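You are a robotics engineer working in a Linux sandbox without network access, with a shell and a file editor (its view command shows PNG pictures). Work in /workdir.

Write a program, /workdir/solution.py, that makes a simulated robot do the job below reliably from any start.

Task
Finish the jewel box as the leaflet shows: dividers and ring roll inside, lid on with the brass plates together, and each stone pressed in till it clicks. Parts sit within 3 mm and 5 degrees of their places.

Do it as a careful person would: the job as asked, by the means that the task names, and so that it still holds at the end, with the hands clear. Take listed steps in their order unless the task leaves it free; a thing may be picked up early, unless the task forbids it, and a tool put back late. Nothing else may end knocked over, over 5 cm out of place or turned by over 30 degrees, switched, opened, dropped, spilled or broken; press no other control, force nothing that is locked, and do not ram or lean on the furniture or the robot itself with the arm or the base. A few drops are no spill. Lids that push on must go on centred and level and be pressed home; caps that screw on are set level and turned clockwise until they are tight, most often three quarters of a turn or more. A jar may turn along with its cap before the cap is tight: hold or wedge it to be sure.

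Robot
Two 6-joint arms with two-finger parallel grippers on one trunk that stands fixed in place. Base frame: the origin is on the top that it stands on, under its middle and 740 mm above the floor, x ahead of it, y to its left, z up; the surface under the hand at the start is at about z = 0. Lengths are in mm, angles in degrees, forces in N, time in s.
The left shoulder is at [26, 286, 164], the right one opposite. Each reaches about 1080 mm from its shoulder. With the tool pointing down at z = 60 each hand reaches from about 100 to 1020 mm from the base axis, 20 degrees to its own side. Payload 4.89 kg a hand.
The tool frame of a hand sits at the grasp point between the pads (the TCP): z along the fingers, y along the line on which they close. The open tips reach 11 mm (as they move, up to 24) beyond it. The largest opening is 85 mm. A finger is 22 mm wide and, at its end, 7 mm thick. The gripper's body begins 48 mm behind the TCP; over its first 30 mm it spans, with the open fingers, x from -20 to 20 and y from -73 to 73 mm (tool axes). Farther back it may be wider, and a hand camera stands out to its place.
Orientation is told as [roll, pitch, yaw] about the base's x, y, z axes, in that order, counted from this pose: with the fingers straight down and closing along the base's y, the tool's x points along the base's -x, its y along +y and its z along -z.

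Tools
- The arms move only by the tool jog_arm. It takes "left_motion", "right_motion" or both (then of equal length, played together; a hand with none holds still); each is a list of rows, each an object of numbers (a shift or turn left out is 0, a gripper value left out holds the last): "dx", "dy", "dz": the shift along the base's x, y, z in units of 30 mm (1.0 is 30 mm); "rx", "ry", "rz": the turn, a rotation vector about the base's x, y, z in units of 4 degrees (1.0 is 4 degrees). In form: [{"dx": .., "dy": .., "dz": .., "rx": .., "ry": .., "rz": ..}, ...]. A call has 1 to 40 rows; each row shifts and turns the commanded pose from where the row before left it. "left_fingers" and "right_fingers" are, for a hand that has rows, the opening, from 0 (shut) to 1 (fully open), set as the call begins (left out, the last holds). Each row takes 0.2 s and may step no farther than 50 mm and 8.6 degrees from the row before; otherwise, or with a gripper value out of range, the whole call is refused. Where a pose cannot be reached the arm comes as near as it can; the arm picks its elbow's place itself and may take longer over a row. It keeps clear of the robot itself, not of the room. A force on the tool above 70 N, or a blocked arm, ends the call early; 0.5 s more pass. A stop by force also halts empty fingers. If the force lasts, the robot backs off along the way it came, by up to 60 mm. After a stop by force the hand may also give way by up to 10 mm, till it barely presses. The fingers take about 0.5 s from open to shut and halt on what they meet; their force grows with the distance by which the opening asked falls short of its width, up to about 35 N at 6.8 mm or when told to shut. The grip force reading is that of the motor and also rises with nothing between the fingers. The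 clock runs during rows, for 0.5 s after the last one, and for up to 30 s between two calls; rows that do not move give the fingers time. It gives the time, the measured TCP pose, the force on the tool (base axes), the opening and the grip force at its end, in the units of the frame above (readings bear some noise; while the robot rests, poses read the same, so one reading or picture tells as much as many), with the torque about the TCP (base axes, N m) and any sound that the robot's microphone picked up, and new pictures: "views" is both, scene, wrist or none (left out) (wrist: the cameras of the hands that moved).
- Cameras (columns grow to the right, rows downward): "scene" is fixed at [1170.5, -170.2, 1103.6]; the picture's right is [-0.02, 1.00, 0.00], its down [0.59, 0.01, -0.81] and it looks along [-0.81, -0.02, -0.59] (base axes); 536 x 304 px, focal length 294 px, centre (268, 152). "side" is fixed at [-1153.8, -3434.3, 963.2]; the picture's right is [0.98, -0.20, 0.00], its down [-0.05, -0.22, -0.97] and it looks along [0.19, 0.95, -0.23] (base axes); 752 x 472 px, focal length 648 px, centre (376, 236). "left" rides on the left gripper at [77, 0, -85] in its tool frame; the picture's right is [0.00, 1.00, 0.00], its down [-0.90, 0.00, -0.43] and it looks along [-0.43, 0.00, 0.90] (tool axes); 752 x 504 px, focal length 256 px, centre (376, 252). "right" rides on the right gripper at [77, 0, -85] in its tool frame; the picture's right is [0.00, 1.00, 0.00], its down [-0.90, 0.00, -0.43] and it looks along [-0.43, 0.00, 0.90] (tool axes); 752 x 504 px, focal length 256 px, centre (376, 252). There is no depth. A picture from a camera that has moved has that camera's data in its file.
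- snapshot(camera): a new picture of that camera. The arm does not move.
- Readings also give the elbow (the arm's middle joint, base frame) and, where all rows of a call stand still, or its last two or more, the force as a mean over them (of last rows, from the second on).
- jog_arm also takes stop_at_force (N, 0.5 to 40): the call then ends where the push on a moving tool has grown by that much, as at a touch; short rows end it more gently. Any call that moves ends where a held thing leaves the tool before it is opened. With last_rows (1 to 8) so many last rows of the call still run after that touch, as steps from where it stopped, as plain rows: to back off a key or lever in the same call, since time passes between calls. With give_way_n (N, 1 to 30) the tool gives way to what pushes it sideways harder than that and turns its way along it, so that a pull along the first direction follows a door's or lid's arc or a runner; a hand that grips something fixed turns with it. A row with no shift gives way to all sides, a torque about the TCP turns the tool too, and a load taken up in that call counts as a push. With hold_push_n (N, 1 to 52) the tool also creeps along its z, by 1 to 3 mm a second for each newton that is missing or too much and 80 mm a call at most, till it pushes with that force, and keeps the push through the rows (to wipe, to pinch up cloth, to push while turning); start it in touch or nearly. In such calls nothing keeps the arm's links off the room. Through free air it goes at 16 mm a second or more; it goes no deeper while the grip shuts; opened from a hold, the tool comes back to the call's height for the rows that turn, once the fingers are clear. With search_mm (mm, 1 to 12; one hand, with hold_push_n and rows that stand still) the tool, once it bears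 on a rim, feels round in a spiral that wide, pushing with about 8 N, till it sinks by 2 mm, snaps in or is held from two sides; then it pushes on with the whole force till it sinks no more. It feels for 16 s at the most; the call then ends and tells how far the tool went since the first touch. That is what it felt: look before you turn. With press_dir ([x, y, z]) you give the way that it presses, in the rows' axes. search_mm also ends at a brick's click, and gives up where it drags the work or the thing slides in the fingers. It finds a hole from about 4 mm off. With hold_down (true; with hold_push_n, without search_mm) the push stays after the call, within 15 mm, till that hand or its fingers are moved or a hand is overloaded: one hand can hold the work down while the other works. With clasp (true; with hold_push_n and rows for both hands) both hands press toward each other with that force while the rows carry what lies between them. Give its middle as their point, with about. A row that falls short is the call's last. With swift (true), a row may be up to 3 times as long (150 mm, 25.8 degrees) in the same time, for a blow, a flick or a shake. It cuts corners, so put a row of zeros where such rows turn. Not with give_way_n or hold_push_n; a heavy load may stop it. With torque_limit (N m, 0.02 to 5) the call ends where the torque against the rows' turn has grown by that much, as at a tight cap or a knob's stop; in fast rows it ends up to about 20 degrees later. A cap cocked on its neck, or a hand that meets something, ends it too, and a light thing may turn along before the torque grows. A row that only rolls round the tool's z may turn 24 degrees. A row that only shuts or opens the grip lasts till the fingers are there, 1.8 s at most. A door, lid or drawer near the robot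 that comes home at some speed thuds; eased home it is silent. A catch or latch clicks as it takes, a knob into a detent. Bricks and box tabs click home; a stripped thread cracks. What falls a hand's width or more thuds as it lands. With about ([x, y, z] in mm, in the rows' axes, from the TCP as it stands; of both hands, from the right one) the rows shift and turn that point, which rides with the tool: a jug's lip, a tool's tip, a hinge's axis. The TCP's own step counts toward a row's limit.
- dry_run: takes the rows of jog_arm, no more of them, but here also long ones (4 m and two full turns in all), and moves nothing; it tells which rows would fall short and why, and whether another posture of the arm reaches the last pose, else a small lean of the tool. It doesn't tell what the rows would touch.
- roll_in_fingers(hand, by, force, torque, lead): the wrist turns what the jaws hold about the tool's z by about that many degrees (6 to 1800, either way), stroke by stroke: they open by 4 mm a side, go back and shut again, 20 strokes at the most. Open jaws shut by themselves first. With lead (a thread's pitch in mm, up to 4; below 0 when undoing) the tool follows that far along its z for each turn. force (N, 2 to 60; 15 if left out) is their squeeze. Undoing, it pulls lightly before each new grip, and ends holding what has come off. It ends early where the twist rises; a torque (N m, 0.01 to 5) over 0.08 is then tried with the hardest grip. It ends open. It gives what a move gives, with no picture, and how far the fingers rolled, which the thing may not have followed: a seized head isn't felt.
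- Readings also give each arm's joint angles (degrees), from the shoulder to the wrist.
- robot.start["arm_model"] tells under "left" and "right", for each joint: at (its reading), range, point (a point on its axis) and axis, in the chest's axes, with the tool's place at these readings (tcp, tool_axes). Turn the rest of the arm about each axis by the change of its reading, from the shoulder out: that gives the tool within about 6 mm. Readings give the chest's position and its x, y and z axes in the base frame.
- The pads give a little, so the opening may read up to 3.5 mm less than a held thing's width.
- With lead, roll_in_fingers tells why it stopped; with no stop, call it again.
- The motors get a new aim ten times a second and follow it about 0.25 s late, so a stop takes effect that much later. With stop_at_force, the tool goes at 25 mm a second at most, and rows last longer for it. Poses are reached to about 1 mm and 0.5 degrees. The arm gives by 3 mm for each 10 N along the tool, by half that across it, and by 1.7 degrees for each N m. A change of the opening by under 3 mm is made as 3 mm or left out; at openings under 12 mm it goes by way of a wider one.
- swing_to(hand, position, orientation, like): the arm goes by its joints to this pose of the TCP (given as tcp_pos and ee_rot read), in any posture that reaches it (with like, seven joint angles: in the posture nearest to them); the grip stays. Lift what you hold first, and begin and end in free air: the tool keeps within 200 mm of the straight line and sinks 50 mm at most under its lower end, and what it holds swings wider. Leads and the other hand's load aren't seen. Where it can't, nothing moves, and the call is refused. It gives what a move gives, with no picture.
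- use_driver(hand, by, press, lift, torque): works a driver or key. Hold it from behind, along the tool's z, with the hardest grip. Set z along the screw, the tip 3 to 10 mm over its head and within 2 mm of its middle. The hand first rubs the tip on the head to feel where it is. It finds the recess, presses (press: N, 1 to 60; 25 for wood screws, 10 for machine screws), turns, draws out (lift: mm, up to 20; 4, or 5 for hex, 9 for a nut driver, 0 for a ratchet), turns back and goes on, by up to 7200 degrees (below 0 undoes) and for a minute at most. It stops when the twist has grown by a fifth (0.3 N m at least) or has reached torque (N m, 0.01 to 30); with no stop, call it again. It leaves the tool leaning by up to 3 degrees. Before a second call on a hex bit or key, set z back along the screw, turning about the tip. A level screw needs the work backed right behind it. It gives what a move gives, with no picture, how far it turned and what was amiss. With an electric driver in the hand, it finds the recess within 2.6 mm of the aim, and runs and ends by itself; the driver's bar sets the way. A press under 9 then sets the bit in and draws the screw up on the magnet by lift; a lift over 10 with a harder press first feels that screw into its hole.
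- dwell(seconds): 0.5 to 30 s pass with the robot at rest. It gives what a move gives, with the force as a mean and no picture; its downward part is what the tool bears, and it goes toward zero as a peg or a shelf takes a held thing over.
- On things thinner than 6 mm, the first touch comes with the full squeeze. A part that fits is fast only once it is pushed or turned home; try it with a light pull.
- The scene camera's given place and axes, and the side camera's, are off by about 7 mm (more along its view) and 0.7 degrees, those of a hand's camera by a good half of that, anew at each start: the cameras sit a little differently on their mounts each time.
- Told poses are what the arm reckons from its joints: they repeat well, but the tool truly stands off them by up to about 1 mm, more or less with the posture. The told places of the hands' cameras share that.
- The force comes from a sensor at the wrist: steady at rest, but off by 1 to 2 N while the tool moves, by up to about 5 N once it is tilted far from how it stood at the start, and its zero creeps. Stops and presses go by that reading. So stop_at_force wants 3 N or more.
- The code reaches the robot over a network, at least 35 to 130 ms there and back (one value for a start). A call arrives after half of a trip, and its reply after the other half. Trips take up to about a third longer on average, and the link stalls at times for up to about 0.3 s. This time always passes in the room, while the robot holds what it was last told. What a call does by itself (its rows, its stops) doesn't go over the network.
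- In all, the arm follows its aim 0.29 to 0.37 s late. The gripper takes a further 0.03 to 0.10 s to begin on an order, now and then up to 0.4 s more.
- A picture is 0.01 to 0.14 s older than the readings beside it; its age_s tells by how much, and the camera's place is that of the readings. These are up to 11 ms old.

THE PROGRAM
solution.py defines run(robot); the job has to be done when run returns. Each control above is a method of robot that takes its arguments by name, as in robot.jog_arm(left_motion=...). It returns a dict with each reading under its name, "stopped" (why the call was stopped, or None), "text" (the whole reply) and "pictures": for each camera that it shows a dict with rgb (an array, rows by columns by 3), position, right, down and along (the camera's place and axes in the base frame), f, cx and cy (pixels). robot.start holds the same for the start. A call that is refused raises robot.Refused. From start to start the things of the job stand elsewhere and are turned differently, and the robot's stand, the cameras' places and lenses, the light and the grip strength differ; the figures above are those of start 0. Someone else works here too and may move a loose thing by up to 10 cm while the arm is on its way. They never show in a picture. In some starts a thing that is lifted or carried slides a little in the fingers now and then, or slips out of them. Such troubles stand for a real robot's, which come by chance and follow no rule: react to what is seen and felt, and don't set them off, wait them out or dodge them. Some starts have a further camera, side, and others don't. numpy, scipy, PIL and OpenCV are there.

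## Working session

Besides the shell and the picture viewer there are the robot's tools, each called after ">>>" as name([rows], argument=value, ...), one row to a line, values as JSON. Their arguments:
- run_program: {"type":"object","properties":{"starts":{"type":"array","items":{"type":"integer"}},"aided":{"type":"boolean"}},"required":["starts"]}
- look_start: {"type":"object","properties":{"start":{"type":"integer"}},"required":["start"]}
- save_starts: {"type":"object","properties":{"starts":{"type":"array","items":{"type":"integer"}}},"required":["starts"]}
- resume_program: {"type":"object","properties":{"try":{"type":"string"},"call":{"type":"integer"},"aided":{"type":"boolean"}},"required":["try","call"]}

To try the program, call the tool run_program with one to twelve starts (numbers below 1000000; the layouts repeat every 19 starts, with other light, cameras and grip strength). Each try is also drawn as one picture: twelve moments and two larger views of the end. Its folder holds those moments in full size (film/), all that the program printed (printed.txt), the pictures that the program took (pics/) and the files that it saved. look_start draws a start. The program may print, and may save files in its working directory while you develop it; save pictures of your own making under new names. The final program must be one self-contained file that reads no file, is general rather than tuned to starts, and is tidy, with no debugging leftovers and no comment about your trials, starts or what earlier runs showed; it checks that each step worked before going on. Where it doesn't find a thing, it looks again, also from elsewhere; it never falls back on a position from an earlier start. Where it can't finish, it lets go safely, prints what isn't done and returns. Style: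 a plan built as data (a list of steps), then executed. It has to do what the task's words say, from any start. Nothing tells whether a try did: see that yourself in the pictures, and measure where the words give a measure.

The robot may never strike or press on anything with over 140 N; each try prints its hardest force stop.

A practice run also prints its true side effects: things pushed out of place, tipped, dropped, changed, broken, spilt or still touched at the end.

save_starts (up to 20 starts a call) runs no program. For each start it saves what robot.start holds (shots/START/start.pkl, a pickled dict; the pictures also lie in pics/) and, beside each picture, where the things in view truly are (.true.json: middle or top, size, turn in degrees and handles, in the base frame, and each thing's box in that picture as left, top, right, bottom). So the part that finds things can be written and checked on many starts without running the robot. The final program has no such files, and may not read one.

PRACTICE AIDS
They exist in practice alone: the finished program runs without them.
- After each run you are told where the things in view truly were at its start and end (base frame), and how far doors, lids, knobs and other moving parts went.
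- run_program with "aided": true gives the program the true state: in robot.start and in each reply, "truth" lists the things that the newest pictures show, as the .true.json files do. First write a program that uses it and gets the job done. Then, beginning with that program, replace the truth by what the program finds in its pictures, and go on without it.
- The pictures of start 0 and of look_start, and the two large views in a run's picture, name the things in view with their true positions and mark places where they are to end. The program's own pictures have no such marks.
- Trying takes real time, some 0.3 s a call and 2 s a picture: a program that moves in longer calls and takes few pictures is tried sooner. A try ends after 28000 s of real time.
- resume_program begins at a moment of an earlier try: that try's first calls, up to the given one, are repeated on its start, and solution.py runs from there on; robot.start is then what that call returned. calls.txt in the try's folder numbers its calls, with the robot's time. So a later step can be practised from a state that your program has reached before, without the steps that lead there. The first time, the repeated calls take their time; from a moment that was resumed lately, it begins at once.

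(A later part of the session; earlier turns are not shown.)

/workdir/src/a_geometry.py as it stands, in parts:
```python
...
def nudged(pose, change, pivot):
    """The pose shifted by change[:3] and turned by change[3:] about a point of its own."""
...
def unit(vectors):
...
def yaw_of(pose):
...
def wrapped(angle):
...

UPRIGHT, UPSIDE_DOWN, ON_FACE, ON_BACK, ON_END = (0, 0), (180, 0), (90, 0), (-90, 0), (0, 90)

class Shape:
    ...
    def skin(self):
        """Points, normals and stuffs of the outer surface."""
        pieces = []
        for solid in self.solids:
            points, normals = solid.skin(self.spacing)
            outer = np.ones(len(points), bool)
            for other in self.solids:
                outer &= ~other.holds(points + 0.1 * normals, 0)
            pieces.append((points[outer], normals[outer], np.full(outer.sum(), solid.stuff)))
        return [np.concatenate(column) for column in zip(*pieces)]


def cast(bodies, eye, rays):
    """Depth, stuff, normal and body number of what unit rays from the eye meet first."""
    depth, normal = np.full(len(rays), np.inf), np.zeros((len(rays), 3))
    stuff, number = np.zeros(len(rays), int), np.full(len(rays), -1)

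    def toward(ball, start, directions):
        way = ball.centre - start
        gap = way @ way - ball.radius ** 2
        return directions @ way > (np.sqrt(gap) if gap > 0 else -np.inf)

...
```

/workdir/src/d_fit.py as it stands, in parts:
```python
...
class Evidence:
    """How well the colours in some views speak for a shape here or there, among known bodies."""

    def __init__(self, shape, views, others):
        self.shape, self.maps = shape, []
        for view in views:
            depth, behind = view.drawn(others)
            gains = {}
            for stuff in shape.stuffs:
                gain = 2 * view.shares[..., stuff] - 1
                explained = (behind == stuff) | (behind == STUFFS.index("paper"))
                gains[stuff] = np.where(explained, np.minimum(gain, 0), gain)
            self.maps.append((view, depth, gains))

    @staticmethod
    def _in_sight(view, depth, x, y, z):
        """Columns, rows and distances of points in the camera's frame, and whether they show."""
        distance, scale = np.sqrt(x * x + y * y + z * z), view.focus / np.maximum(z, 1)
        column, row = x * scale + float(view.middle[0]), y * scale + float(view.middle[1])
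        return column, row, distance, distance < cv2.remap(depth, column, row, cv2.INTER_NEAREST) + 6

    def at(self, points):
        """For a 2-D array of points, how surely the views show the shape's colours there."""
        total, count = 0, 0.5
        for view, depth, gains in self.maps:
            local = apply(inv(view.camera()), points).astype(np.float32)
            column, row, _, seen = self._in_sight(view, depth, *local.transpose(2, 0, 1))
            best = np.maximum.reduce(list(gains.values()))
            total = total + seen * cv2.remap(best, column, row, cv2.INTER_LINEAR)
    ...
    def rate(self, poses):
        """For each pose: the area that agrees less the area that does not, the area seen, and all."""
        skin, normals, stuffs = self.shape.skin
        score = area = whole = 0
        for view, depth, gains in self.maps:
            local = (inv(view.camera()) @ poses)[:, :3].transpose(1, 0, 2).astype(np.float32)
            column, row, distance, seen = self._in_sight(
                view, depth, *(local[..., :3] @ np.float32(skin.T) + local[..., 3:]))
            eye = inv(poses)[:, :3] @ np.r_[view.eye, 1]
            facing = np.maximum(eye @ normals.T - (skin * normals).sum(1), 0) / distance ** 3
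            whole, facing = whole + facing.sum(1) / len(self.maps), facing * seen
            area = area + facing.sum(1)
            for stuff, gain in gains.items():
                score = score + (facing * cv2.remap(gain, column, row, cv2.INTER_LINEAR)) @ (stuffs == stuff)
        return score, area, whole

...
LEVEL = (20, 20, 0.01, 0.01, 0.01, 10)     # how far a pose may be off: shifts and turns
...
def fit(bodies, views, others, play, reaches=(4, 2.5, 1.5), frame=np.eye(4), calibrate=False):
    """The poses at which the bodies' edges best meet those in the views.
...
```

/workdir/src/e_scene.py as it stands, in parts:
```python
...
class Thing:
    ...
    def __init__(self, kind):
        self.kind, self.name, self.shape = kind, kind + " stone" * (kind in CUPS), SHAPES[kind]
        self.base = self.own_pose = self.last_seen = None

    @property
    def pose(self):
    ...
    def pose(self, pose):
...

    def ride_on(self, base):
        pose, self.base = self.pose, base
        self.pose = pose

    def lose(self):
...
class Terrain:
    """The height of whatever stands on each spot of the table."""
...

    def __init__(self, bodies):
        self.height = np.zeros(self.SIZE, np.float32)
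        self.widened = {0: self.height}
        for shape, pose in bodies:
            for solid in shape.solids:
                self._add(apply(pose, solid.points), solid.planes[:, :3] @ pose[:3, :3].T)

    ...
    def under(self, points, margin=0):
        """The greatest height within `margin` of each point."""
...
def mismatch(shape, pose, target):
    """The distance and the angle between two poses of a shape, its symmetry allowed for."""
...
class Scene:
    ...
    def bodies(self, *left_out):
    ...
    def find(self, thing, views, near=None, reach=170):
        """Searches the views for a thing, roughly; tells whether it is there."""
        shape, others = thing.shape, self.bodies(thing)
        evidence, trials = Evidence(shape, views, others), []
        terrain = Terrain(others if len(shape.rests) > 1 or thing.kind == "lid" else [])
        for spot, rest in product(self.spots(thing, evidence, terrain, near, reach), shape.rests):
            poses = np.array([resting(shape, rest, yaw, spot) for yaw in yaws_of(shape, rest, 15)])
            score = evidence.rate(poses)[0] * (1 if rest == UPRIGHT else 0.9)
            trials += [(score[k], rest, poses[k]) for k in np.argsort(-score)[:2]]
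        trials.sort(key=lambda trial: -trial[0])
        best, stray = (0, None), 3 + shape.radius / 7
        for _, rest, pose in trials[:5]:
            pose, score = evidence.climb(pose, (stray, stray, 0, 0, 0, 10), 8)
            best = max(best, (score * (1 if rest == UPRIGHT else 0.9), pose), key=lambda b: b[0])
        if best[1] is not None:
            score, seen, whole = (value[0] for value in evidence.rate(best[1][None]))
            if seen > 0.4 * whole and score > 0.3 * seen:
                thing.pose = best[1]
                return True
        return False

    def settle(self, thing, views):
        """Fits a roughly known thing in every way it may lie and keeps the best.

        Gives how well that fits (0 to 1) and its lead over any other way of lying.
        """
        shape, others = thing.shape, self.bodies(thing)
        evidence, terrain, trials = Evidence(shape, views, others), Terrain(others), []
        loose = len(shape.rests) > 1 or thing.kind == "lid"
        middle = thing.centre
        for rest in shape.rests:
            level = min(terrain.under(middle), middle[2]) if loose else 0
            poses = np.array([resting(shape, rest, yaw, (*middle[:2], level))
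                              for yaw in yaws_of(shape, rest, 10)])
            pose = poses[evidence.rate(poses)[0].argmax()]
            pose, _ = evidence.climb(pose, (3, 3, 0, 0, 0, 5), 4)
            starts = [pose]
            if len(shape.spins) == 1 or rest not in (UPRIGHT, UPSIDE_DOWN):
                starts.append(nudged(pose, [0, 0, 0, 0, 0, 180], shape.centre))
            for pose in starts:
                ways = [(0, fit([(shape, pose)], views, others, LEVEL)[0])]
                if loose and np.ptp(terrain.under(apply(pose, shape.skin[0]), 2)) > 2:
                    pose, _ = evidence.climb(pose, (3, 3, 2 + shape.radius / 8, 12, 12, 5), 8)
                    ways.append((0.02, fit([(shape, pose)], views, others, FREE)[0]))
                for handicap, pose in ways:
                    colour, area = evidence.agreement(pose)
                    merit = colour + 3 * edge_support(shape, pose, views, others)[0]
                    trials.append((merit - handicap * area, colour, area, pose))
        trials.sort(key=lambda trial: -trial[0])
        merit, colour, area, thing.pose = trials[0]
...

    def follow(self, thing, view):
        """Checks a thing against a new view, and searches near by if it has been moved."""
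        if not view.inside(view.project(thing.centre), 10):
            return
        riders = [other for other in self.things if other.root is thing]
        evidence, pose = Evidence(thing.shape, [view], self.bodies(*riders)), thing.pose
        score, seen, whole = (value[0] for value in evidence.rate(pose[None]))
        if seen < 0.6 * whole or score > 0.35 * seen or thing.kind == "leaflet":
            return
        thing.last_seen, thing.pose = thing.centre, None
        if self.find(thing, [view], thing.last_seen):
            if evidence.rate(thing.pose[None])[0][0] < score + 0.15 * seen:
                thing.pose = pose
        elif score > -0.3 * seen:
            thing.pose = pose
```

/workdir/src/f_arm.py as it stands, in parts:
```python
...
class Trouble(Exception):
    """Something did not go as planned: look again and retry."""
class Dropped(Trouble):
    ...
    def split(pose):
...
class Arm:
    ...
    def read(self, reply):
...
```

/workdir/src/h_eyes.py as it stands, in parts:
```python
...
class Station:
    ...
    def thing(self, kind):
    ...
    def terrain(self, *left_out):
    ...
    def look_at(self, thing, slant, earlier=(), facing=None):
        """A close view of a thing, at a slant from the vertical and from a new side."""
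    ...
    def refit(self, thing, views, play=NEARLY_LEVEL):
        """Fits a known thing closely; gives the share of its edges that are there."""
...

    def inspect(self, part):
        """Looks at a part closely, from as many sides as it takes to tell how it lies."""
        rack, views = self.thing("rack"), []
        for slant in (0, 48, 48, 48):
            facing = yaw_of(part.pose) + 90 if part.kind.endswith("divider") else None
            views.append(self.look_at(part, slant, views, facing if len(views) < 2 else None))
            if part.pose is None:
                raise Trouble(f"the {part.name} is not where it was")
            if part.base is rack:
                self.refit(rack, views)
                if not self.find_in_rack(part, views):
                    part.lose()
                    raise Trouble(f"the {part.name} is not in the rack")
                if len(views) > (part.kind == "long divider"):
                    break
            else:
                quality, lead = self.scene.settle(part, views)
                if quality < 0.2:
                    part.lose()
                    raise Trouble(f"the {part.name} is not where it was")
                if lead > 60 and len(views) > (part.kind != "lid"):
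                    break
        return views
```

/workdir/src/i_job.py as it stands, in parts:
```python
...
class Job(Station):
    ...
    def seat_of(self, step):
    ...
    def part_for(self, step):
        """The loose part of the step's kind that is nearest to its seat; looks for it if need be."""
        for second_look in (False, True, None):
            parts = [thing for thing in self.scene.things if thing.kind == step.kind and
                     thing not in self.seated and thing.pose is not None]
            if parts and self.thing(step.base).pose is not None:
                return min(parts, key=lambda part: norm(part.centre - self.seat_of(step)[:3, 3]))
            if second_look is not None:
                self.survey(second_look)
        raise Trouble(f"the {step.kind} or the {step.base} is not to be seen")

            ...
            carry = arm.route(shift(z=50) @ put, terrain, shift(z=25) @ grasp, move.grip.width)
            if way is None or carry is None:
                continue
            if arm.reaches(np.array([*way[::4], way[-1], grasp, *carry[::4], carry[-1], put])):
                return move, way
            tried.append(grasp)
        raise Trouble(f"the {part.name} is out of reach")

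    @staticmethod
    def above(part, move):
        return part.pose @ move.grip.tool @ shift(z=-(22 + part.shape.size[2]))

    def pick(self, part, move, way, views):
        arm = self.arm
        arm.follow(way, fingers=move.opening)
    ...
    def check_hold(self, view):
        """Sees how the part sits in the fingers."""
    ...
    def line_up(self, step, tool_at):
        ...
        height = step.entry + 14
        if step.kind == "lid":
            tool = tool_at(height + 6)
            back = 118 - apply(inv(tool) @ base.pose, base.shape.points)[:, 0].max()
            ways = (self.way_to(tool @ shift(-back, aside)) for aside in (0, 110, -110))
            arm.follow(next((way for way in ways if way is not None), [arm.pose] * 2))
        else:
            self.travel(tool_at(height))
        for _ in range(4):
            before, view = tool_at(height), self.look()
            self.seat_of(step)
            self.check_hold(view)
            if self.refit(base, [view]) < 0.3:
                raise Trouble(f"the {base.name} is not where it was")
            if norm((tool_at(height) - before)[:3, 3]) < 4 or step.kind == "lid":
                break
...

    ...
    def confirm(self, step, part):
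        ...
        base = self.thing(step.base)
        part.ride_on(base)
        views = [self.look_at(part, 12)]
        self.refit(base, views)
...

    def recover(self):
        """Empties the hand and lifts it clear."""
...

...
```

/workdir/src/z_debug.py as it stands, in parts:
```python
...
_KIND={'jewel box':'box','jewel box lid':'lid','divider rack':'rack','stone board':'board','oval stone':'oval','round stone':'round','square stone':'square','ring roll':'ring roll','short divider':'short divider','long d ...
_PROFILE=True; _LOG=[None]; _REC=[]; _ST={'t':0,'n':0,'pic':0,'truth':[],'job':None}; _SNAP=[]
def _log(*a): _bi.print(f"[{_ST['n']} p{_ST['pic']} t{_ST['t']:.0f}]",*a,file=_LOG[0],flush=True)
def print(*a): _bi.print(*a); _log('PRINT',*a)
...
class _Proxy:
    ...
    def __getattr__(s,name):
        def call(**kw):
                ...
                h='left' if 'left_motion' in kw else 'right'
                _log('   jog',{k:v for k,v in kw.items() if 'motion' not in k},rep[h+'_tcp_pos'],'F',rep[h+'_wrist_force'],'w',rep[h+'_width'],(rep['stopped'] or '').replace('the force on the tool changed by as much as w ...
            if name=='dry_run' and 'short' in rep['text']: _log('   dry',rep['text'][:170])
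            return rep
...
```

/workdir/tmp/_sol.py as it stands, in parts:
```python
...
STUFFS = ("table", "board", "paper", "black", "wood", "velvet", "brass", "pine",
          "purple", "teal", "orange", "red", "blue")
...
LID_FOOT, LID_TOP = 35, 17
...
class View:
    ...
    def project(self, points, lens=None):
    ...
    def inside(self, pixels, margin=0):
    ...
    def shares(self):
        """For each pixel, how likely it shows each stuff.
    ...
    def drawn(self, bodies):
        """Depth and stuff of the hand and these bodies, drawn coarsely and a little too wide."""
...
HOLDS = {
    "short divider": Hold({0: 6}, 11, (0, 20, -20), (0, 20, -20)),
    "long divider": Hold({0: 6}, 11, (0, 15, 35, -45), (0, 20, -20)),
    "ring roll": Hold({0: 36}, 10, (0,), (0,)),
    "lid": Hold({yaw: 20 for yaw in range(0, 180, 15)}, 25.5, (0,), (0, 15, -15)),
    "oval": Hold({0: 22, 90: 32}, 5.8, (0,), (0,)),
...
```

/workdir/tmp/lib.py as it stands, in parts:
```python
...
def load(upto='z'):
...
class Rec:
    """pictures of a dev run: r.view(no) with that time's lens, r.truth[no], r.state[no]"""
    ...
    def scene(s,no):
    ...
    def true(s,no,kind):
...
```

```bash
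cd /workdir; grep -v '^  ' runs/010_start0/log.txt | cut -c1-200; head -40 runs/010_start0/prof.txt | cut -c1-120
```

```text
[14 p4 t19] settle box v4 [  0.77 549.78] [363.0, 86.9, 21.0] y-160.0 T0.0 ERR [-2.0, -0.1, 0.0] y-0.0 trueT0
[14 p4 t19] settle lid v4 [5.50000e-01 1.13059e+03] [430.0, -199.8, 23.0] y-91.8 T0.0 ERR [-5.0, -0.8, 0.0] y0.2 trueT0
[14 p4 t19] settle board v4 [0.67  inf] [268.6, -190.9, 3.0] y89.8 T0.0 ERR [-4.4, -0.9, 0.0] y-0.2 trueT0
[14 p4 t19] settle rack v4 [0.85  inf] [417.7, 308.9, 6.0] y74.7 T0.0 ERR [-1.3, 1.9, 0.0] y0.7 trueT0
[14 p4 t19] find_in_rack long divider v4 True [441.2, 300.7, 16.5] y-105.7 T0.7 ERR [-2.8, 0.7, -0.5] y0.3 trueT0
[14 p4 t19] find_in_rack short divider v4 True [392.3, 313.8, 16.5] y74.7 T0.2 ERR [-1.7, -0.2, -0.5] y0.7 trueT0
[26 p8 t40] settle box v8 [8.00000e-01 1.61931e+03] [364.7, 87.4, 21.0] y-159.8 T0.0 ERR [-0.3, 0.4, 0.0] y0.2 trueT0
[26 p8 t40] calibrate left [ 2.92  3.96  6.05  0.22 -0.13 -0.19] [364.7, 87.4, 21.0] y-159.8 T0.0 ERR [-0.3, 0.4, 0.0] y0.2 trueT0
[26 p8 t40] settle lid v4 [6.0000e-01 1.7095e+03] [434.4, -199.3, 23.0] y-91.7 T0.0 ERR [-0.6, -0.3, -0.0] y0.3 trueT0
[26 p8 t40] settle board v4 [0.65  inf] [273.9, -188.5, 3.0] y90.0 T0.0 ERR [0.9, 1.5, -0.0] y0.0 trueT0
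[26 p8 t40] settle rack v4 [0.81  inf] [419.5, 307.1, 6.0] y74.5 T0.0 ERR [0.5, 0.1, -0.0] y0.5 trueT0
[29 p9 t50] find box v1 True [357.5, 80.7, 21.0] y23.2 T0.0 ERR [-7.5, -6.3, 0.0] y-176.8 trueT0
[29 p9 t50] refit rack 0.65 [419.1, 307.3, 6.0] y74.2 T0.0 ERR [0.1, 0.3, -0.0] y0.2 trueT0
[29 p9 t50] find_in_rack short divider v1 True [394.2, 314.2, 16.5] y74.3 T1.0 ERR [0.2, 0.2, -0.5] y0.3 trueT0
[30 p9 t50] choose_move short divider left cost 6 final True open 24 tooltilt 1
[32 p10 t54] refit short divider 0.84 [394.3, 314.2, 16.6] y74.3 T1.0 ERR [0.3, 0.2, -0.4] y0.3 trueT0
[36 p10 t61]    jog {'stop_at_force': 8} [394.5, 314.0, 39.8] F [0.5, 0.0, -0.1] w 23.7   
[42 p11 t68] check_hold short divider d [ 0.7  0.2 -1.2] [-0.   2.   0.1] w6.1 held: [395.1, 314.5, 35.0] y74.2 T0.8 ERR [0.1, 0.5, 0.0] y0.2 trueT1
[45 p12 t75] check_hold short divider d [ 0.8  0.1 -0.3] [ 0.1  0.5 -0.1] w6.1 held: [385.5, 95.8, 68.4] y-69.5 T0.1 ERR [0.5, -0.2, 0.4] y-0.5 trueT1
[45 p12 t75] refit box 0.76 [364.8, 87.6, 21.0] y-159.8 T0.0 ERR [-0.2, 0.6, -0.0] y0.2 trueT0
[49 p12 t82]    jog {'stop_at_force': 6} [386.6, 94.3, 68.6] F [0.1, -0.6, -0.7] w 6.1 stopped in row 10 (left hand): TOUCHes on the row's line, as far along  
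[50 p12 t101]    jog {'hold_push_n': 10, 'search_mm': 4, 'press_dir': [0, 0, -1]} [386.9, 94.5, 42.7] F [0.5, -0.7, 8.5] w 6.1  120.9, -402.1, 583.9]|left joints allow a turn about the tool's z of: [1
[55 p13 t106] refit box 0.77 [365.9, 89.1, 20.8] y-160.1 T0.0 ERR [-0.1, 1.1, -0.2] y-0.1 trueT0
[55 p13 t106] refit short divider 0.79 [387.0, 95.7, 20.7] y-69.3 T0.2 ERR [-0.0, 0.7, -0.3] y-0.3 trueT0
[55 p13 t106] confirm short divider True [0.8 0.8]
[58 p14 t110] find box v1 False None
[58 p14 t110] refit rack 0.66 [419.0, 307.2, 6.0] y74.3 T0.0 ERR [0.0, 0.2, -0.0] y0.3 trueT0
[58 p14 t110] find_in_rack long divider v1 True [444.3, 300.0, 16.5] y-105.7 T0.3 ERR [0.3, -0.0, -0.5] y0.3 trueT0
[61 p15 t112] find box v1 True [367.1, 84.7, 21.0] y-158.9 T0.0 ERR [1.1, -3.3, 0.0] y1.1 trueT0
[61 p15 t112] refit rack 0.7 [419.4, 307.2, 6.0] y74.2 T0.0 ERR [0.4, 0.2, -0.0] y0.2 trueT0
[61 p15 t112] find_in_rack long divider v2 True [444.4, 300.0, 16.9] y-105.7 T0.3 ERR [0.4, -0.0, -0.1] y0.3 trueT0
[62 p15 t112] choose_move long divider left cost 10 final True open 24 tooltilt 0
[64 p16 t116] refit long divider 0.85 [444.4, 300.1, 17.2] y-105.7 T0.4 ERR [0.4, 0.1, 0.2] y0.3 trueT0
[68 p16 t124]    jog {'stop_at_force': 8} [441.0, 285.4, 40.7] F [0.1, 0.0, 0.1] w 24.0   
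[74 p17 t131] check_hold long divider d [ 0.8  0.3 -0.5] [0.1 0.3 0. ] w6.1 held: [444.5, 300.4, 35.1] y-105.7 T0.7 ERR [0.5, 0.4, 1.1] y0.3 trueT0
[77 p18 t134] check_hold long divider d [ 0.8  0.3 -2.9] [0.1 2.5 0.1] w6.1 held: [365.6, 88.9, 68.5] y-159.7 T0.1 ERR [0.6, -0.1, 0.5] y0.3 trueT1
[77 p18 t134] refit box 0.75 [365.4, 88.8, 20.8] y-160.0 T0.0 ERR [-0.6, 0.8, -0.2] y0.0 trueT0
[81 p18 t143]    jog {'stop_at_force': 6} [352.3, 83.2, 45.1] F [-0.2, -0.3, 0.5] w 6.1 stopped in row 22 (left hand): TOUCHes on the row's line, as far along  
[86 p19 t148] refit box 0.76 [365.3, 88.9, 20.8] y-160.1 T0.0 ERR [-0.7, 0.9, -0.2] y-0.1 trueT0
[86 p19 t148] refit long divider 0.67 [364.9, 88.2, 20.7] y-160.2 T0.1 ERR [-0.1, 0.2, -0.3] y-0.2 trueT0
[86 p19 t148] confirm long divider True [0.8 0.2]
[89 p20 t151] find box v1 False None
[89 p20 t151] find square v1 True [332.6, -37.4, 7.0] y28.8 T0.0 ERR [1.6, -3.4, 0.0] y24.8 trueT0
[89 p20 t151] settle ring roll v1 [8.60000e-01 1.35351e+03] [194.2, 144.4, 12.0] y100.9 T0.0 ERR [0.2, 0.4, -0.0] y-0.1 trueT0
[92 p21 t154] find box v1 False None
[92 p21 t154] find lid v1 True [443.8, -203.8, 23.0] y87.9 T0.0 ERR [8.8, -4.8, 0.0] y179.9 trueT0
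[92 p21 t154] find board v1 True [227.0, -187.1, 3.0] y-170.8 T0.0 ERR [-46.0, 2.9, 0.0] y-80.8 trueT0
[92 p21 t154] find square v1 True [349.6, -41.4, 7.0] y-18.2 T0.0 ERR [18.6, -7.4, 0.0] y-22.2 trueT0
[92 p21 t154] settle ring roll v2 [8.00000e-01 1.48402e+03] [194.2, 144.4, 12.0] y100.9 T0.0 ERR [0.2, 0.4, -0.0] y-0.1 trueT0
[93 p21 t154] choose_move ring roll left cost 5 final True open 54 tooltilt 0
[95 p22 t159] refit ring roll 0.6 [194.2, 144.5, 11.1] y100.9 T0.0 ERR [0.2, 0.5, -0.9] y-0.1 trueT0
[99 p22 t166]    jog {'stop_at_force': 8} [194.3, 143.9, 32.7] F [-0.3, 0.5, 0.0] w 54.1   
[105 p23 t174] check_hold ring roll d [ 0.2  0.1 -0.7] [0.  0.2 0. ] w35.8 held: [194.6, 144.9, 29.1] y101.0 T0.1 ERR [-0.4, -0.1, -0.9] y-0.0 trueT0
[108 p24 t179] find square v1 True [331.3, -37.6, 7.0] y27.5 T0.0 ERR [0.3, -3.6, 0.0] y23.5 trueT0
[108 p24 t179] check_hold ring roll d [-0.6  0.1  0.2] [ 0.  -1.1 -0.1] w35.8 held: [348.4, 56.7, 68.0] y-160.4 T0.3 ERR [-0.6, -0.3, -1.0] y-0.4 trueT0
[108 p24 t179] refit box 0.72 [365.3, 89.0, 20.9] y-159.9 T0.0 ERR [-0.7, 1.0, -0.1] y0.1 trueT0
[112 p24 t186]    jog {'stop_at_force': 5} [349.1, 55.5, 65.7] F [-0.5, 0.4, -0.1] w 35.8   
[117 p25 t190] refit box 0.75 [365.4, 88.9, 21.0] y-160.0 T0.0 ERR [-0.6, 0.9, -0.0] y-0.0 trueT0
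[117 p25 t190] refit ring roll 0.92 [349.3, 56.2, 21.0] y-160.0 T0.1 ERR [-0.7, 0.2, 1.0] y-0.0 trueT0
[117 p25 t190] confirm ring roll True [1.1 0.1]
[120 p26 t193] settle lid v1 [7.70000e-01 3.45703e+03] [434.5, -199.0, 23.0] y-91.8 T0.0 ERR [-0.5, -0.0, -0.0] y0.2 trueT0
[121 p26 t193] choose_move lid left cost 4 final True open 38 tooltilt 0
[123 p27 t196] refit lid 0.72 [434.4, -199.2, 22.3] y-91.6 T0.1 ERR [-0.6, -0.2, -0.7] y0.4 trueT0
[127 p27 t204]    jog {'stop_at_force': 8} [434.8, -199.0, 50.0] F [0.2, 0.3, -0.2] w 38.1   
[133 p28 t211] check_hold lid d [0.1 0.2 0.3] [ 0.   0.1 -0.2] w19.8 held: [434.6, -198.7, 41.0] y-91.8 T0.1 ERR [-0.4, 0.3, -0.0] y-0.8 trueT0
[136 p29 t215] check_hold lid d [-0.3  0.3  0.4] [ 0.   0.4 -0.5] w19.8 held: [369.5, 45.1, 85.1] y-160.0 T0.4 ERR [0.5, 0.1, 0.1] y-0.0 trueT1
[136 p29 t215] refit box 0.72 [365.9, 88.8, 20.9] y-160.1 T0.0 ERR [-0.1, 0.8, -0.1] y-0.1 trueT0
[142 p29 t224]    jog {'stop_at_force': 6} [366.1, 88.4, 86.2] F [0.0, -0.1, -1.8] w 19.8 stopped in row 9 (left hand): TOUCHes on the row's line, as far along   
[143 p29 t226]    jog {'stop_at_force': 15} [366.1, 88.3, 86.1] F [0.0, 0.1, -2.0] w 19.8 stopped in row 6 (left hand): TOUCHes on the row's line, as far along   
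[149 p30 t232] find box v1 False None
[149 p30 t232] find square v1 True [330.5, -34.1, 9.5] y-172.4 T90.0 ERR [-0.5, -0.1, 2.5] y3.6 trueT0
[149 p30 t232] Traceback (most recent call last):
AttributeError: 'NoneType' object has no attribute 'ndim'

[149 p30 t232] END cpu 23 wall 221
         5838915 function calls (5772177 primitive calls) in 23.482 seconds

   Ordered by: cumulative time
   List reduced from 649 to 60 due to restriction <60>

   ncalls  tottime  percall  cumtime  percall filename:lineno(function)
        1    0.001    0.001   23.484   23.484 solution.py:1650(run)
    90/80    0.004    0.000   19.155    0.239 solution.py:1697(g)
        1    0.000    0.000   13.966   13.966 solution.py:1329(survey)
       39    0.022    0.001   12.360    0.317 solution.py:802(find)
        2    0.000    0.000   11.660    5.830 solution.py:1349(search)
        4    0.000    0.000    9.502    2.376 solution.py:1623(perform)
      212    0.182    0.001    8.793    0.041 solution.py:546(climb)
       30    0.001    0.000    5.691    0.190 solution.py:1295(look)
     2528    1.874    0.001    5.421    0.002 solution.py:514(rate)
      297    0.004    0.000    4.907    0.017 solution.py:855(follow)
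       14    0.012    0.001    4.686    0.335 solution.py:1303(look_at)
      129    0.631    0.005    4.436    0.034 solution.py:485(__init__)
        4    0.000    0.000    4.325    1.081 solution.py:1401(inspect)
   131867    1.134    0.000    3.964    0.000 solution.py:53(nudged)
     1457    1.540    0.001    3.311    0.002 solution.py:153(cast)
       11    0.003    0.000    3.072    0.279 solution.py:823(settle)
       62    0.043    0.001    2.894    0.047 solution.py:630(fit)
      743    0.116    0.000    2.716    0.004 solution.py:562(expected_edges)
      239    0.196    0.001    2.399    0.010 solution.py:448(drawn)
   146154    2.230    0.000    2.230    0.000 {method 'reduce' of 'numpy.ufunc' objects}
        1    0.000    0.000    2.049    2.049 solution.py:1381(calibrate)
    19891    1.992    0.000    1.992    0.000 {remap}
   181767    0.476    0.000    1.989    0.000 solution.py:27(turn)
       30    0.612    0.020    1.589    0.053 solution.py:429(shares)
        4    0.001    0.000    1.349    0.337 solution.py:1507(pick)
        4    0.001    0.000    1.337    0.334 solution.py:1572(seat)
   309830    0.375    0.000    1.302    0.000 solution.py:21(shift)
        4    0.000    0.000    1.295    0.324 solution.py:1601(confirm)
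        4    0.000    0.000    1.250    0.312 solution.py:1548(line_up)
     7917    0.764    0.000    1.249    0.000 solution.py:496(_in_sight)
     1473    0.309    0.000    1.147    0.001 solution.py:388(rays)
      149    0.004    0.000    1.097    0.007 solution.py:1679(call)
```

```bash
cd /workdir && grep -v '^  ' runs/010_start4/log.txt | grep -v 'refit\|find_in' | cut -c1-170; python - <<'EOF'
import pickle
st,rec=pickle.load(open('runs/010_start0/rec.pkl','rb'))
for n,kw,r in rec:
    if 'search_mm' in kw: print(r['text'][:900]); print(r.keys())
EOF
```

```text
[14 p4 t20] settle box v4 [  0.69 249.4 ] [336.2, 80.9, 21.0] y87.2 T0.0 ERR [1.2, -1.1, 0.0] y-177.8 trueT0
[14 p4 t20] settle lid v4 [5.2000e-01 7.6898e+02] [568.9, -168.0, 23.0] y74.7 T0.0 ERR [4.9, -0.0, 0.0] y-0.3 trueT0
[14 p4 t20] settle board v4 [0.69  inf] [272.6, -138.0, 3.0] y89.9 T0.0 ERR [-0.4, 2.0, -0.0] y-0.1 trueT0
[14 p4 t20] settle rack v4 [0.76  inf] [392.1, 364.9, 6.0] y121.3 T0.0 ERR [0.1, 3.9, -0.0] y0.3 trueT0
[26 p8 t45] settle box v8 [7.9000e-01 8.3703e+02] [335.0, 81.5, 21.0] y-94.5 T0.0 ERR [-0.0, -0.5, -0.0] y0.5 trueT0
[26 p8 t45] calibrate left [ 1.47  0.52  8.64  0.38 -0.35 -0.22] [335.0, 81.5, 21.0] y-94.5 T0.0 ERR [-0.0, -0.5, -0.0] y0.5 trueT0
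[26 p8 t45] settle lid v4 [6.5000e-01 1.4563e+03] [565.5, -168.6, 23.0] y74.6 T0.0 ERR [1.5, -0.6, -0.0] y-0.4 trueT0
[26 p8 t45] settle board v4 [0.66  inf] [274.2, -139.1, 3.0] y89.9 T0.0 ERR [1.2, 0.9, -0.0] y-0.1 trueT0
[26 p8 t45] settle rack v4 [0.66  inf] [392.0, 360.9, 6.0] y121.5 T0.0 ERR [-0.0, -0.1, -0.0] y0.5 trueT0
[30 p9 t55] choose_move short divider left cost 6 final True open 24 tooltilt 0
[36 p10 t66]    jog {'stop_at_force': 8} [370.7, 348.0, 40.3] F [0.1, -0.1, 0.4] w 24.4   
[42 p11 t73] check_hold short divider d [-0.4  0.1 -0. ] [-0.  -0.2  0. ] w5.9 held: [369.2, 347.2, 34.1] y121.4 T0.5 ERR [0.2, 0.2, 0.1] y0.4 trueT0
[45 p12 t77] check_hold short divider d [-0.4  0.1 -1.2] [-0.1  1.7  0.1] w5.9 held: [336.7, 103.6, 68.5] y175.3 T0.3 ERR [-0.3, -0.4, 0.5] y0.3 trueT1
[49 p12 t86]    jog {'stop_at_force': 6} [337.1, 103.4, 44.5] F [0.0, -0.2, 0.8] w 5.9 stopped in row 22 (left hand): TOUCHes on the row's line, as far along  
[54 p13 t91] confirm short divider True [0.1 0.2]
[61 p15 t96] choose_move long divider left cost 9 final True open 24 tooltilt 0
[67 p16 t107]    jog {'stop_at_force': 8} [422.3, 362.0, 40.5] F [0.3, -0.1, 0.6] w 24.4   
[73 p17 t114] check_hold long divider d [-0.9  0.1 -0.4] [0.  0.6 0. ] w5.9 held: [413.8, 375.0, 34.6] y-58.6 T0.4 ERR [-0.2, 1.0, -0.4] y0.4 trueT1
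[76 p18 t118] find lid v1 True [564.5, -171.5, 23.0] y73.0 T0.0 ERR [0.5, -3.5, 0.0] y-2.0 trueT0
[76 p18 t118] check_hold long divider d [-1.1  0.2 -1.9] [0.  2.  0.1] w5.9 held: [334.6, 81.2, 68.7] y-94.6 T0.3 ERR [-0.4, 0.2, -0.3] y0.4 trueT1
[80 p18 t128]    jog {'stop_at_force': 6} [333.8, 66.3, 45.3] F [0.1, 0.1, 1.0] w 5.9 stopped in row 22 (left hand): TOUCHes on the row's line, as far along  
[85 p19 t132] confirm long divider True [0.9 0.3]
[101 p23 t170] calibrate right [ 2.31  0.55 -5.84 -0.02 -0.09 -0.67] [335.1, 81.9, 20.9] y-94.4 T0.0 ERR [0.1, -0.1, -0.1] y-0.4 trueT0
[104 p24 t173] settle ring roll v1 [8.70000e-01 1.10105e+03] [171.5, 283.5, 12.0] y139.2 T0.0 ERR [0.5, 0.5, -0.0] y0.2 trueT0
[105 p24 t173]    dry right hand would fall short: row 21 (row 21: the arm would meet the other arm; short by 34.0 mm and 0.0 degrees; no clear posture reaches the last p
[108 p25 t177] find box v1 False None
[108 p25 t177] find lid v1 False None
[108 p25 t177] settle ring roll v2 [7.70000e-01 1.36368e+03] [171.4, 283.6, 12.0] y139.2 T0.0 ERR [0.4, 0.6, -0.0] y0.2 trueT0
[109 p25 t177] choose_move ring roll right cost 2 final True open 54 tooltilt 0
[115 p26 t190]    jog {'stop_at_force': 8} [170.7, 283.7, 32.5] F [-1.1, 0.5, 0.5] w 54.0   
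[121 p27 t197] check_hold ring roll d [-0.1  0.2 -0.7] [-0.  -0.3 -0.1] w35.9 held: [171.4, 284.2, 29.1] y139.3 T0.2 ERR [0.4, 0.2, -0.9] y0.3 trueT0
[124 p28 t201] check_hold ring roll d [-0.6  0.3 -0.5] [ 0.1 -1.2  0.1] w35.9 held: [358.1, 53.0, 67.9] y85.5 T0.2 ERR [0.1, -0.0, -1.1] y0.5 trueT0
[128 p28 t208]    jog {'stop_at_force': 5} [357.7, 52.8, 65.7] F [0.0, 0.2, -0.4] w 35.9   
[133 p29 t213] confirm ring roll True [1.  0.2]
[136 p30 t216] find box v1 False None
[136 p30 t216] settle lid v1 [7.90000e-01 3.07014e+03] [565.4, -168.4, 23.0] y74.8 T0.0 ERR [1.4, -0.4, -0.0] y-0.2 trueT0
[137 p30 t216] choose_move lid right cost 11 final True open 38 tooltilt 0
[143 p31 t229]    jog {'stop_at_force': 8} [565.3, -167.5, 50.3] F [-0.6, 0.6, -0.7] w 38.1   
[149 p32 t236] find tray v1 True [413.3, -549.0, 11.0] y86.0 T0.0
[149 p32 t236] check_hold lid d [-0.   0.3 -0. ] [-0.  -0.1 -0.2] w20.4 held: [565.0, -168.3, 40.7] y74.7 T0.2 ERR [1.0, -0.3, -0.3] y-0.3 trueT0
[152 p33 t244] check_hold lid d [ 0.2  0.2 -0.3] [-0.  -0.1 -0.2] w20.4 held: [319.7, 99.2, 86.0] y-94.3 T0.1 ERR [-0.3, 0.2, -0.0] y-0.3 trueT0
[158 p33 t253]    jog {'stop_at_force': 6} [335.2, 82.1, 85.9] F [-0.4, 0.0, -2.9] w 20.4 stopped in row 9 (right hand): TOUCHes on the row's line, as far along  
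[159 p33 t254]    jog {'stop_at_force': 15} [335.3, 82.1, 85.8] F [-0.3, 0.0, -2.8] w 20.4 stopped in row 7 (right hand): TOUCHes on the row's line, as far along  
[165 p34 t260] find box v1 False None
[165 p34 t260] Traceback (most recent call last):
AttributeError: 'NoneType' object has no attribute 'ndim'

[165 p34 t260] END cpu 22 wall 219
t: 101.0
left_tcp_pos: [386.9, 94.5, 42.7]
left_ee_rot: [0.3, -0.2, -69.1]
left_wrist_force: [0.5, -0.7, 8.5]
left_mean force: [-0.76, 0.41, 6.41]
left_moment: [0.23, 0.14, -0.05]
left_width: 6.1
left_gripper_force: 33.5
left_joint angles: [28.0, 11.4, 0.0, 127.8, 139.5, 90.0, -41.1]
left_elbow: [131.0, 374.1, 581.0]
right_tcp_pos: [-284.9, -709.3, 340.6]
right_ee_rot: [0.0, -0.1, -140.1]
right_wrist_force: [0.3, 0.0, 0.5]
right_mean force: [0.12, -0.08, 0.49]
right_moment: [0.0, 0.01, 0.0]
right_width: 85.1
right_gripper_force: 0.1
right_joint angles: [-157.3, -8.5, 0.0, 98.8, 90.4, 90.0, -17.2]
right_elbow: [120.9, -402.1, 583.9]
left joints allow a turn about the tool's z of: [130.0, -210.0]
the left tool went since the first touch: [0.5, -0.1, -2.0]
chest position: [0.1, 0.0, 164.0]
chest axes: [[1.0, 0.0, 0.0001], [0.0, 1.0, 0.0], [-0.0001, 0.0, 1.0]]
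dict_keys(['stopped', 'text', 't', 'left_tcp_pos', 'left_ee_rot', 'left_wrist_force', 'left_mean force', 'left_moment', 'left_width', 'left_gripper_force', 'left_joint angles', 'left_elbow', 'right_tcp_pos', 'right_ee_rot', 'right_wrist_force', 'right_mean force', 'right_moment', 'right_width', 'right_gripper_force', 'right_joint angles', 'right_elbow', "left joints allow a turn about the tool's z of", 'the left tool went since the first touch', 'chest position', 'chest axes', 'truth', 'pictures'])
```

```bash
cd /workdir && cat > tmp/ed.py <<'EOF'
def sub(f,a,b,n=1):
    f='/workdir/src/'+f; s=open(f).read(); assert s.count(a)>=1,(f,a); open(f,'w').write(s.replace(a,b) if n==0 else s.replace(a,b,n))
def cut(f,a,b,new):
    f='/workdir/src/'+f; s=open(f).read(); i=s.index(a); j=s.index(b,i) if b else len(s); open(f,'w').write(s[:i]+new+s[j:])
EOF
cd tmp && python - <<'EOF'
from ed import *
sub('a_geometry.py','''        return [np.concatenate(column) for column in zip(*pieces)]
''','''        return [np.concatenate(column) for column in zip(*pieces)]

    @cached_property
    def unhidden(self):
        """For each of the DIRECTIONS, which points of the skin the shape itself leaves in sight."""
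        points, normals, _ = self.skin
        rows = []
        for eye in self.centre + 400 * DIRECTIONS:
            depth = cast([(self, np.eye(4))], eye, unit(points - eye))[0]
            rows.append((depth > norm(points - eye, axis=1) - 2) | (((eye - points) * normals).sum(1) < 0))
        return np.array(rows)
''')
sub('a_geometry.py','''UPRIGHT, UPSIDE_DOWN, ON_FACE''','''DIRECTIONS = unit(np.array([way for way in product(range(-2, 3), repeat=3) if max(map(abs, way)) == 2]))
UPRIGHT, UPSIDE_DOWN, ON_FACE''')
sub('d_fit.py','''            facing = np.maximum(eye @ normals.T - (skin * normals).sum(1), 0) / distance ** 3
''','''            facing = np.maximum(eye @ normals.T - (skin * normals).sum(1), 0) / distance ** 3
            facing *= self.shape.unhidden[((eye - self.shape.centre) @ DIRECTIONS.T).argmax(1)]
''')
cut('d_fit.py','''    """How well the colours''','''    @staticmethod''','''    """How well the colours in some views speak for a shape here or there, among known bodies.

    Lenient evidence takes any colour for the shape's but that of what it might lie on.
    """

    def __init__(self, shape, views, others, lenient=False):
        self.shape, self.maps = shape, []
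        ground = [stuff for stuff in map(STUFFS.index, ("table", "board")) if stuff not in shape.stuffs]
        for view in views:
            depth, behind = view.drawn(others)
            gains = {}
            for stuff in shape.stuffs:
                gain = 2 * view.shares[..., stuff] - 1
                explained = (behind == stuff) | (behind == STUFFS.index("paper"))
                gains[stuff] = np.where(explained, np.minimum(gain, 0), gain)
            if lenient:
                gains = dict.fromkeys(gains, 1 - 2 * view.shares[..., ground].sum(2))
            self.maps.append((view, depth, gains))

''')
sub('e_scene.py','''        self.base = self.own_pose = self.last_seen = None
''','''        self.base = self.own_pose = self.last_seen = None
        self.level = None if kind in HOLDS else 0     # what it stands on, unless that may be anything
''')
sub('e_scene.py','''    def ride_on(self''','''    def ground(self, others):
        return Terrain(others) if self.level is None else Terrain([], self.level)

    def ride_on(self''')
sub('e_scene.py','''    def __init__(self, bodies):
        self.height = np.zeros(self.SIZE, np.float32)''','''    def __init__(self, bodies, level=0):
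        self.height = np.full(self.SIZE, level, np.float32)''')
sub('e_scene.py','''        terrain = Terrain(others if len(shape.rests) > 1 or thing.kind == "lid" else [])
''','''        terrain = thing.ground(others)
''')
sub('e_scene.py','''Evidence(shape, views, others), Terrain(others), []
        loose = len(shape.rests) > 1 or thing.kind == "lid"
''','''Evidence(shape, views, others), thing.ground(others), []
''')
sub('e_scene.py','min(terrain.under(middle), middle[2]) if loose else 0','min(terrain.under(middle), middle[2])')
sub('e_scene.py','if loose and np.ptp','if np.ptp')
cut('e_scene.py','    def follow(self',None,'''    def refind(self, thing, view):
        """Searches near where a thing was, and takes it not to have been turned about."""
        before, thing.last_seen, thing.pose = thing.pose, thing.centre, None
        if self.find(thing, [view], thing.last_seen) and thing.level is not None:
            if abs(wrapped(yaw_of(thing.pose) - yaw_of(before))) > 90:
                thing.pose = nudged(thing.pose, [0, 0, 0, 0, 0, 180], thing.shape.centre)

    def follow(self, thing, view):
        """Checks a thing against a new view, and searches for it if its place is bare."""
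        if not view.inside(view.project(thing.centre), 10) or thing.kind == "leaflet":
            return
        riders = [other for other in self.things if other.root is thing]
        evidence = Evidence(thing.shape, [view], self.bodies(*riders), lenient=True)
        score, seen, whole = (value[0] for value in evidence.rate(thing.pose[None]))
        if seen > 0.6 * whole and score < 0:
            self.refind(thing, view)
''')
sub('i_job.py','''            if self.refit(base, [view]) < 0.3:
                raise Trouble(f"the {base.name} is not where it was")
''','''            self.track(base, view)
''')
sub('h_eyes.py','''    def inspect(self''','''    def track(self, thing, view):
        """Fits a thing in a close view, also if it has been moved a little."""
        if thing.pose is not None and self.refit(thing, [view]) < 0.45:
            self.scene.refind(thing, view)
            if thing.pose is not None:
                thing.pose = fit([thing.body], [view], self.scene.bodies(thing), LEVEL, (12, 8, 5))[0]
                if self.refit(thing, [view]) < 0.4:
                    thing.lose()
        if thing.pose is None:
            raise Trouble(f"the {thing.name} is not where it was")

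    def inspect(self''')
sub('i_job.py','''            self.seat_of(step)
            self.check_hold(view)''','''            self.check_hold(view)''')
cut('i_job.py','''        part.ride_on(base)
        views = [self.look_at''','''    def recover''','''        if step.kind == "lid":
            base.ride_on(part)
            part.level = LID_FOOT
            self.track(part, self.look_at(part, 12))
            return True
        part.ride_on(base)
        view = self.look_at(part, 12)
        self.track(base, view)
        self.refit(part, [view], (5, 5, 1, 1, 1, 5))
        distance, angle = mismatch(part.shape, part.pose, self.seat_of(step))
        return distance < 2.5 and angle < 4

''')
sub('z_debug.py','_PROFILE=True','_PROFILE=False')
sub('z_debug.py',"rep['text'][-250:].replace('\\n','|') if 'search_mm' in kw else ''","rep.get(f'the {h} tool went since the first touch','')")
sub('z_debug.py',".replace('the force on the tool changed by as much as was asked; the commanded pose now li','TOUCH')[:70 if 'stop_at_force' in kw else 250]",".replace('the force on the tool changed by as much as was asked; the commanded pose now li','TOUCH|').split('|')[0][:200]")
sub('z_debug.py','def _log(*a)','np.set_printoptions(suppress=True)\ndef _log(*a)')
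EOF
cd .. && ./build.sh
```

```text
1762 ../solution.py
```

>>> run_program(starts=[0,4,1,9], aided=true)

```text
start 0: the program ran to its end; ended at 314 s after 229 calls; force stops 0; side effects: none; picture: runs/011_start0/film.png
truly, at the start (base frame, mm): jewel box middle [365.0, 87.0, 21.0], turned -160.0 degrees; short divider middle [394.0, 314.0, 17.0], turned -106.0 degrees; long divider middle [444.0, 300.0, 17.0], turned -106.0 degrees; ring roll middle [194.0, 144.0, 12.0], turned 101.0 degrees; jewel box lid middle [435.0, -199.0, 23.0], turned -92.0 degrees; oval stone middle [413.0, -333.0, 8.0], turned -126.0 degrees; leaflet middle [611.0, 0.0, 133.0], turned -88.0 degrees; scrap tray middle [415.0, -590.0, 11.0], turned -90.0 degrees; divider rack middle [419.0, 307.0, 6.0], turned -106.0 degrees; leaflet middle [617.0, -790.0, 133.0], turned -90.0 degrees
truly, at the end (base frame, mm): jewel box middle [365.0, 87.0, 21.0], turned -160.0 degrees; ring roll middle [349.0, 55.0, 20.0], turned -160.0 degrees; jewel box lid middle [365.0, 87.0, 58.0], turned -159.0 degrees; oval stone middle [157.0, -6.0, 8.0], turned -144.0 degrees; oval stone middle [413.0, -333.0, 8.0], turned -126.0 degrees; square stone middle [176.0, -109.0, 7.0], turned -130.0 degrees; divider rack middle [419.0, 307.0, 6.0], turned -106.0 degrees
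oval: the fingers missed the oval stone
oval: the fingers missed the oval stone
oval: the fingers missed the oval stone
oval: the fingers missed the oval stone
Not done: oval, oval, round, round, square, square

start 4: the program ran to its end; ended at 419 s after 278 calls; force stops 0; side effects: none; picture: runs/011_start4/film.png
truly, at the start (base frame, mm): jewel box middle [335.0, 82.0, 21.0], turned -95.0 degrees; short divider middle [370.0, 347.0, 17.0], turned -59.0 degrees; long divider middle [414.0, 374.0, 17.0], turned -59.0 degrees; ring roll middle [171.0, 283.0, 12.0], turned -41.0 degrees; jewel box lid middle [564.0, -168.0, 23.0], turned 75.0 degrees; oval stone middle [428.0, -46.0, 8.0], turned 14.0 degrees; round stone middle [341.0, 237.0, 8.0], turned 32.0 degrees; square stone middle [447.0, 74.0, 7.0], turned 55.0 degrees; leaflet middle [596.0, 193.0, 133.0], turned -89.0 degrees; divider rack middle [392.0, 361.0, 6.0], turned -59.0 degrees; stone board middle [273.0, -140.0, 3.0], turned -90.0 degrees
truly, at the end (base frame, mm): jewel box middle [335.0, 82.0, 21.0], turned -94.0 degrees; short divider middle [336.0, 103.0, 21.0], turned -5.0 degrees; long divider middle [334.0, 81.0, 21.0], turned -94.0 degrees; jewel box lid middle [334.0, 82.0, 58.0], turned -94.0 degrees; oval stone middle [428.0, -46.0, 8.0], turned 14.0 degrees; oval stone middle [212.0, 15.0, 8.0], turned -93.0 degrees; round stone middle [141.0, 46.0, 8.0], turned 24.0 degrees; square stone middle [447.0, 74.0, 7.0], turned 55.0 degrees; candle cup middle [355.0, -740.0, 189.0], turned -90.0 degrees; drip pan middle [355.0, -740.0, 170.0], turned -90.0 degrees; leaflet middle [617.0, -740.0, 133.0], turned -90.0 degrees; scrap tray middle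 [415.0, -540.0, 11.0], turned -90.0 degrees; cracked bead middle [285.0, -580.0, 15.0], turned -90.0 degrees; candlestick foot middle [355.0, -740.0, 88.0], turned -90.0 degrees
lid: the lid does not go in
oval: the oval stone slipped out of the fingers
oval: the fingers missed the oval stone
oval: the fingers missed the oval stone
oval: the fingers missed the oval stone
Not done: oval, oval, round, round, square, square

start 1: the program ran to its end; ended at 313 s after 229 calls; force stops 0; side effects: none; picture: runs/011_start1/film.png
truly, at the start (base frame, mm): jewel box middle [293.0, 8.0, 21.0], turned 170.0 degrees; short divider middle [304.0, 227.0, 17.0], turned -121.0 degrees; long divider middle [349.0, 201.0, 17.0], turned -121.0 degrees; ring roll middle [256.0, -126.0, 12.0], turned -64.0 degrees; jewel box lid middle [407.0, -260.0, 23.0], turned -92.0 degrees; oval stone middle [390.0, -426.0, 8.0], turned 83.0 degrees; oval stone middle [149.0, -177.0, 8.0], turned -174.0 degrees; round stone middle [159.0, -262.0, 8.0], turned 56.0 degrees; round stone middle [198.0, 110.0, 8.0], turned 116.0 degrees; square stone middle [245.0, -450.0, 7.0], turned -19.0 degrees; square stone middle [212.0, -168.0, 7.0], turned -1.0 degrees; leaflet middle [606.0, -76.0, 133.0], turned -88.0 degrees; divider rack middle [327.0, 214.0, 6.0], turned -121.0 degrees
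truly, at the end (base frame, mm): jewel box middle [292.0, 8.0, 21.0], turned 170.0 degrees; short divider middle [314.0, 4.0, 21.0], turned -100.0 degrees; long divider middle [292.0, 9.0, 21.0], turned 170.0 degrees; ring roll middle [262.0, -12.0, 20.0], turned -10.0 degrees; jewel box lid middle [292.0, 9.0, 58.0], turned 170.0 degrees; oval stone middle [390.0, -426.0, 8.0], turned 83.0 degrees; oval stone middle [149.0, -174.0, 8.0], turned -174.0 degrees; round stone middle [159.0, -262.0, 8.0], turned 56.0 degrees; round stone middle [198.0, 110.0, 8.0], turned 116.0 degrees; square stone middle [245.0, -450.0, 7.0], turned -19.0 degrees; square stone middle [212.0, -168.0, 7.0], turned -1.0 degrees
oval: the fingers missed the oval stone
oval: the fingers missed the oval stone
oval: the fingers missed the oval stone
oval: the fingers missed the oval stone
Not done: oval, oval, round, round, square, square

start 9: the program ran to its end; ended at 304 s after 229 calls; force stops 0; side effects: none; picture: runs/011_start9/film.png
truly, at the start (base frame, mm): jewel box middle [366.0, 76.0, 21.0], turned 171.0 degrees; short divider middle [341.0, 245.0, 17.0], turned -87.0 degrees; long divider middle [393.0, 248.0, 17.0], turned -87.0 degrees; ring roll middle [161.0, 147.0, 12.0], turned -12.0 degrees; jewel box lid middle [428.0, -250.0, 23.0], turned -100.0 degrees; oval stone middle [353.0, -29.0, 8.0], turned -12.0 degrees; oval stone middle [135.0, -136.0, 12.0], turned -83.0 degrees; round stone middle [329.0, -74.0, 8.0], turned -170.0 degrees; round stone middle [295.0, -24.0, 8.0], turned 151.0 degrees; leaflet middle [617.0, 30.0, 133.0], turned -90.0 degrees; divider rack middle [367.0, 246.0, 6.0], turned -87.0 degrees; stone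 board middle [203.0, -184.0, 3.0], turned -85.0 degrees
truly, at the end (base frame, mm): jewel box middle [366.0, 76.0, 21.0], turned 171.0 degrees; short divider middle [388.0, 73.0, 21.0], turned -99.0 degrees; long divider middle [367.0, 76.0, 21.0], turned 171.0 degrees; ring roll middle [336.0, 55.0, 20.0], turned -9.0 degrees; jewel box lid middle [366.0, 76.0, 58.0], turned 170.0 degrees; oval stone middle [353.0, -28.0, 8.0], turned -12.0 degrees; oval stone middle [135.0, -136.0, 12.0], turned -83.0 degrees; round stone middle [329.0, -74.0, 8.0], turned -170.0 degrees; round stone middle [247.0, 38.0, 8.0], turned 151.0 degrees; square stone middle [224.0, 10.0, 7.0], turned -18.0 degrees
oval: the fingers missed the oval stone
oval: the fingers missed the oval stone
oval: the fingers missed the oval stone
oval: the fingers missed the oval stone
Not done: oval, oval, round, round, square, square
```

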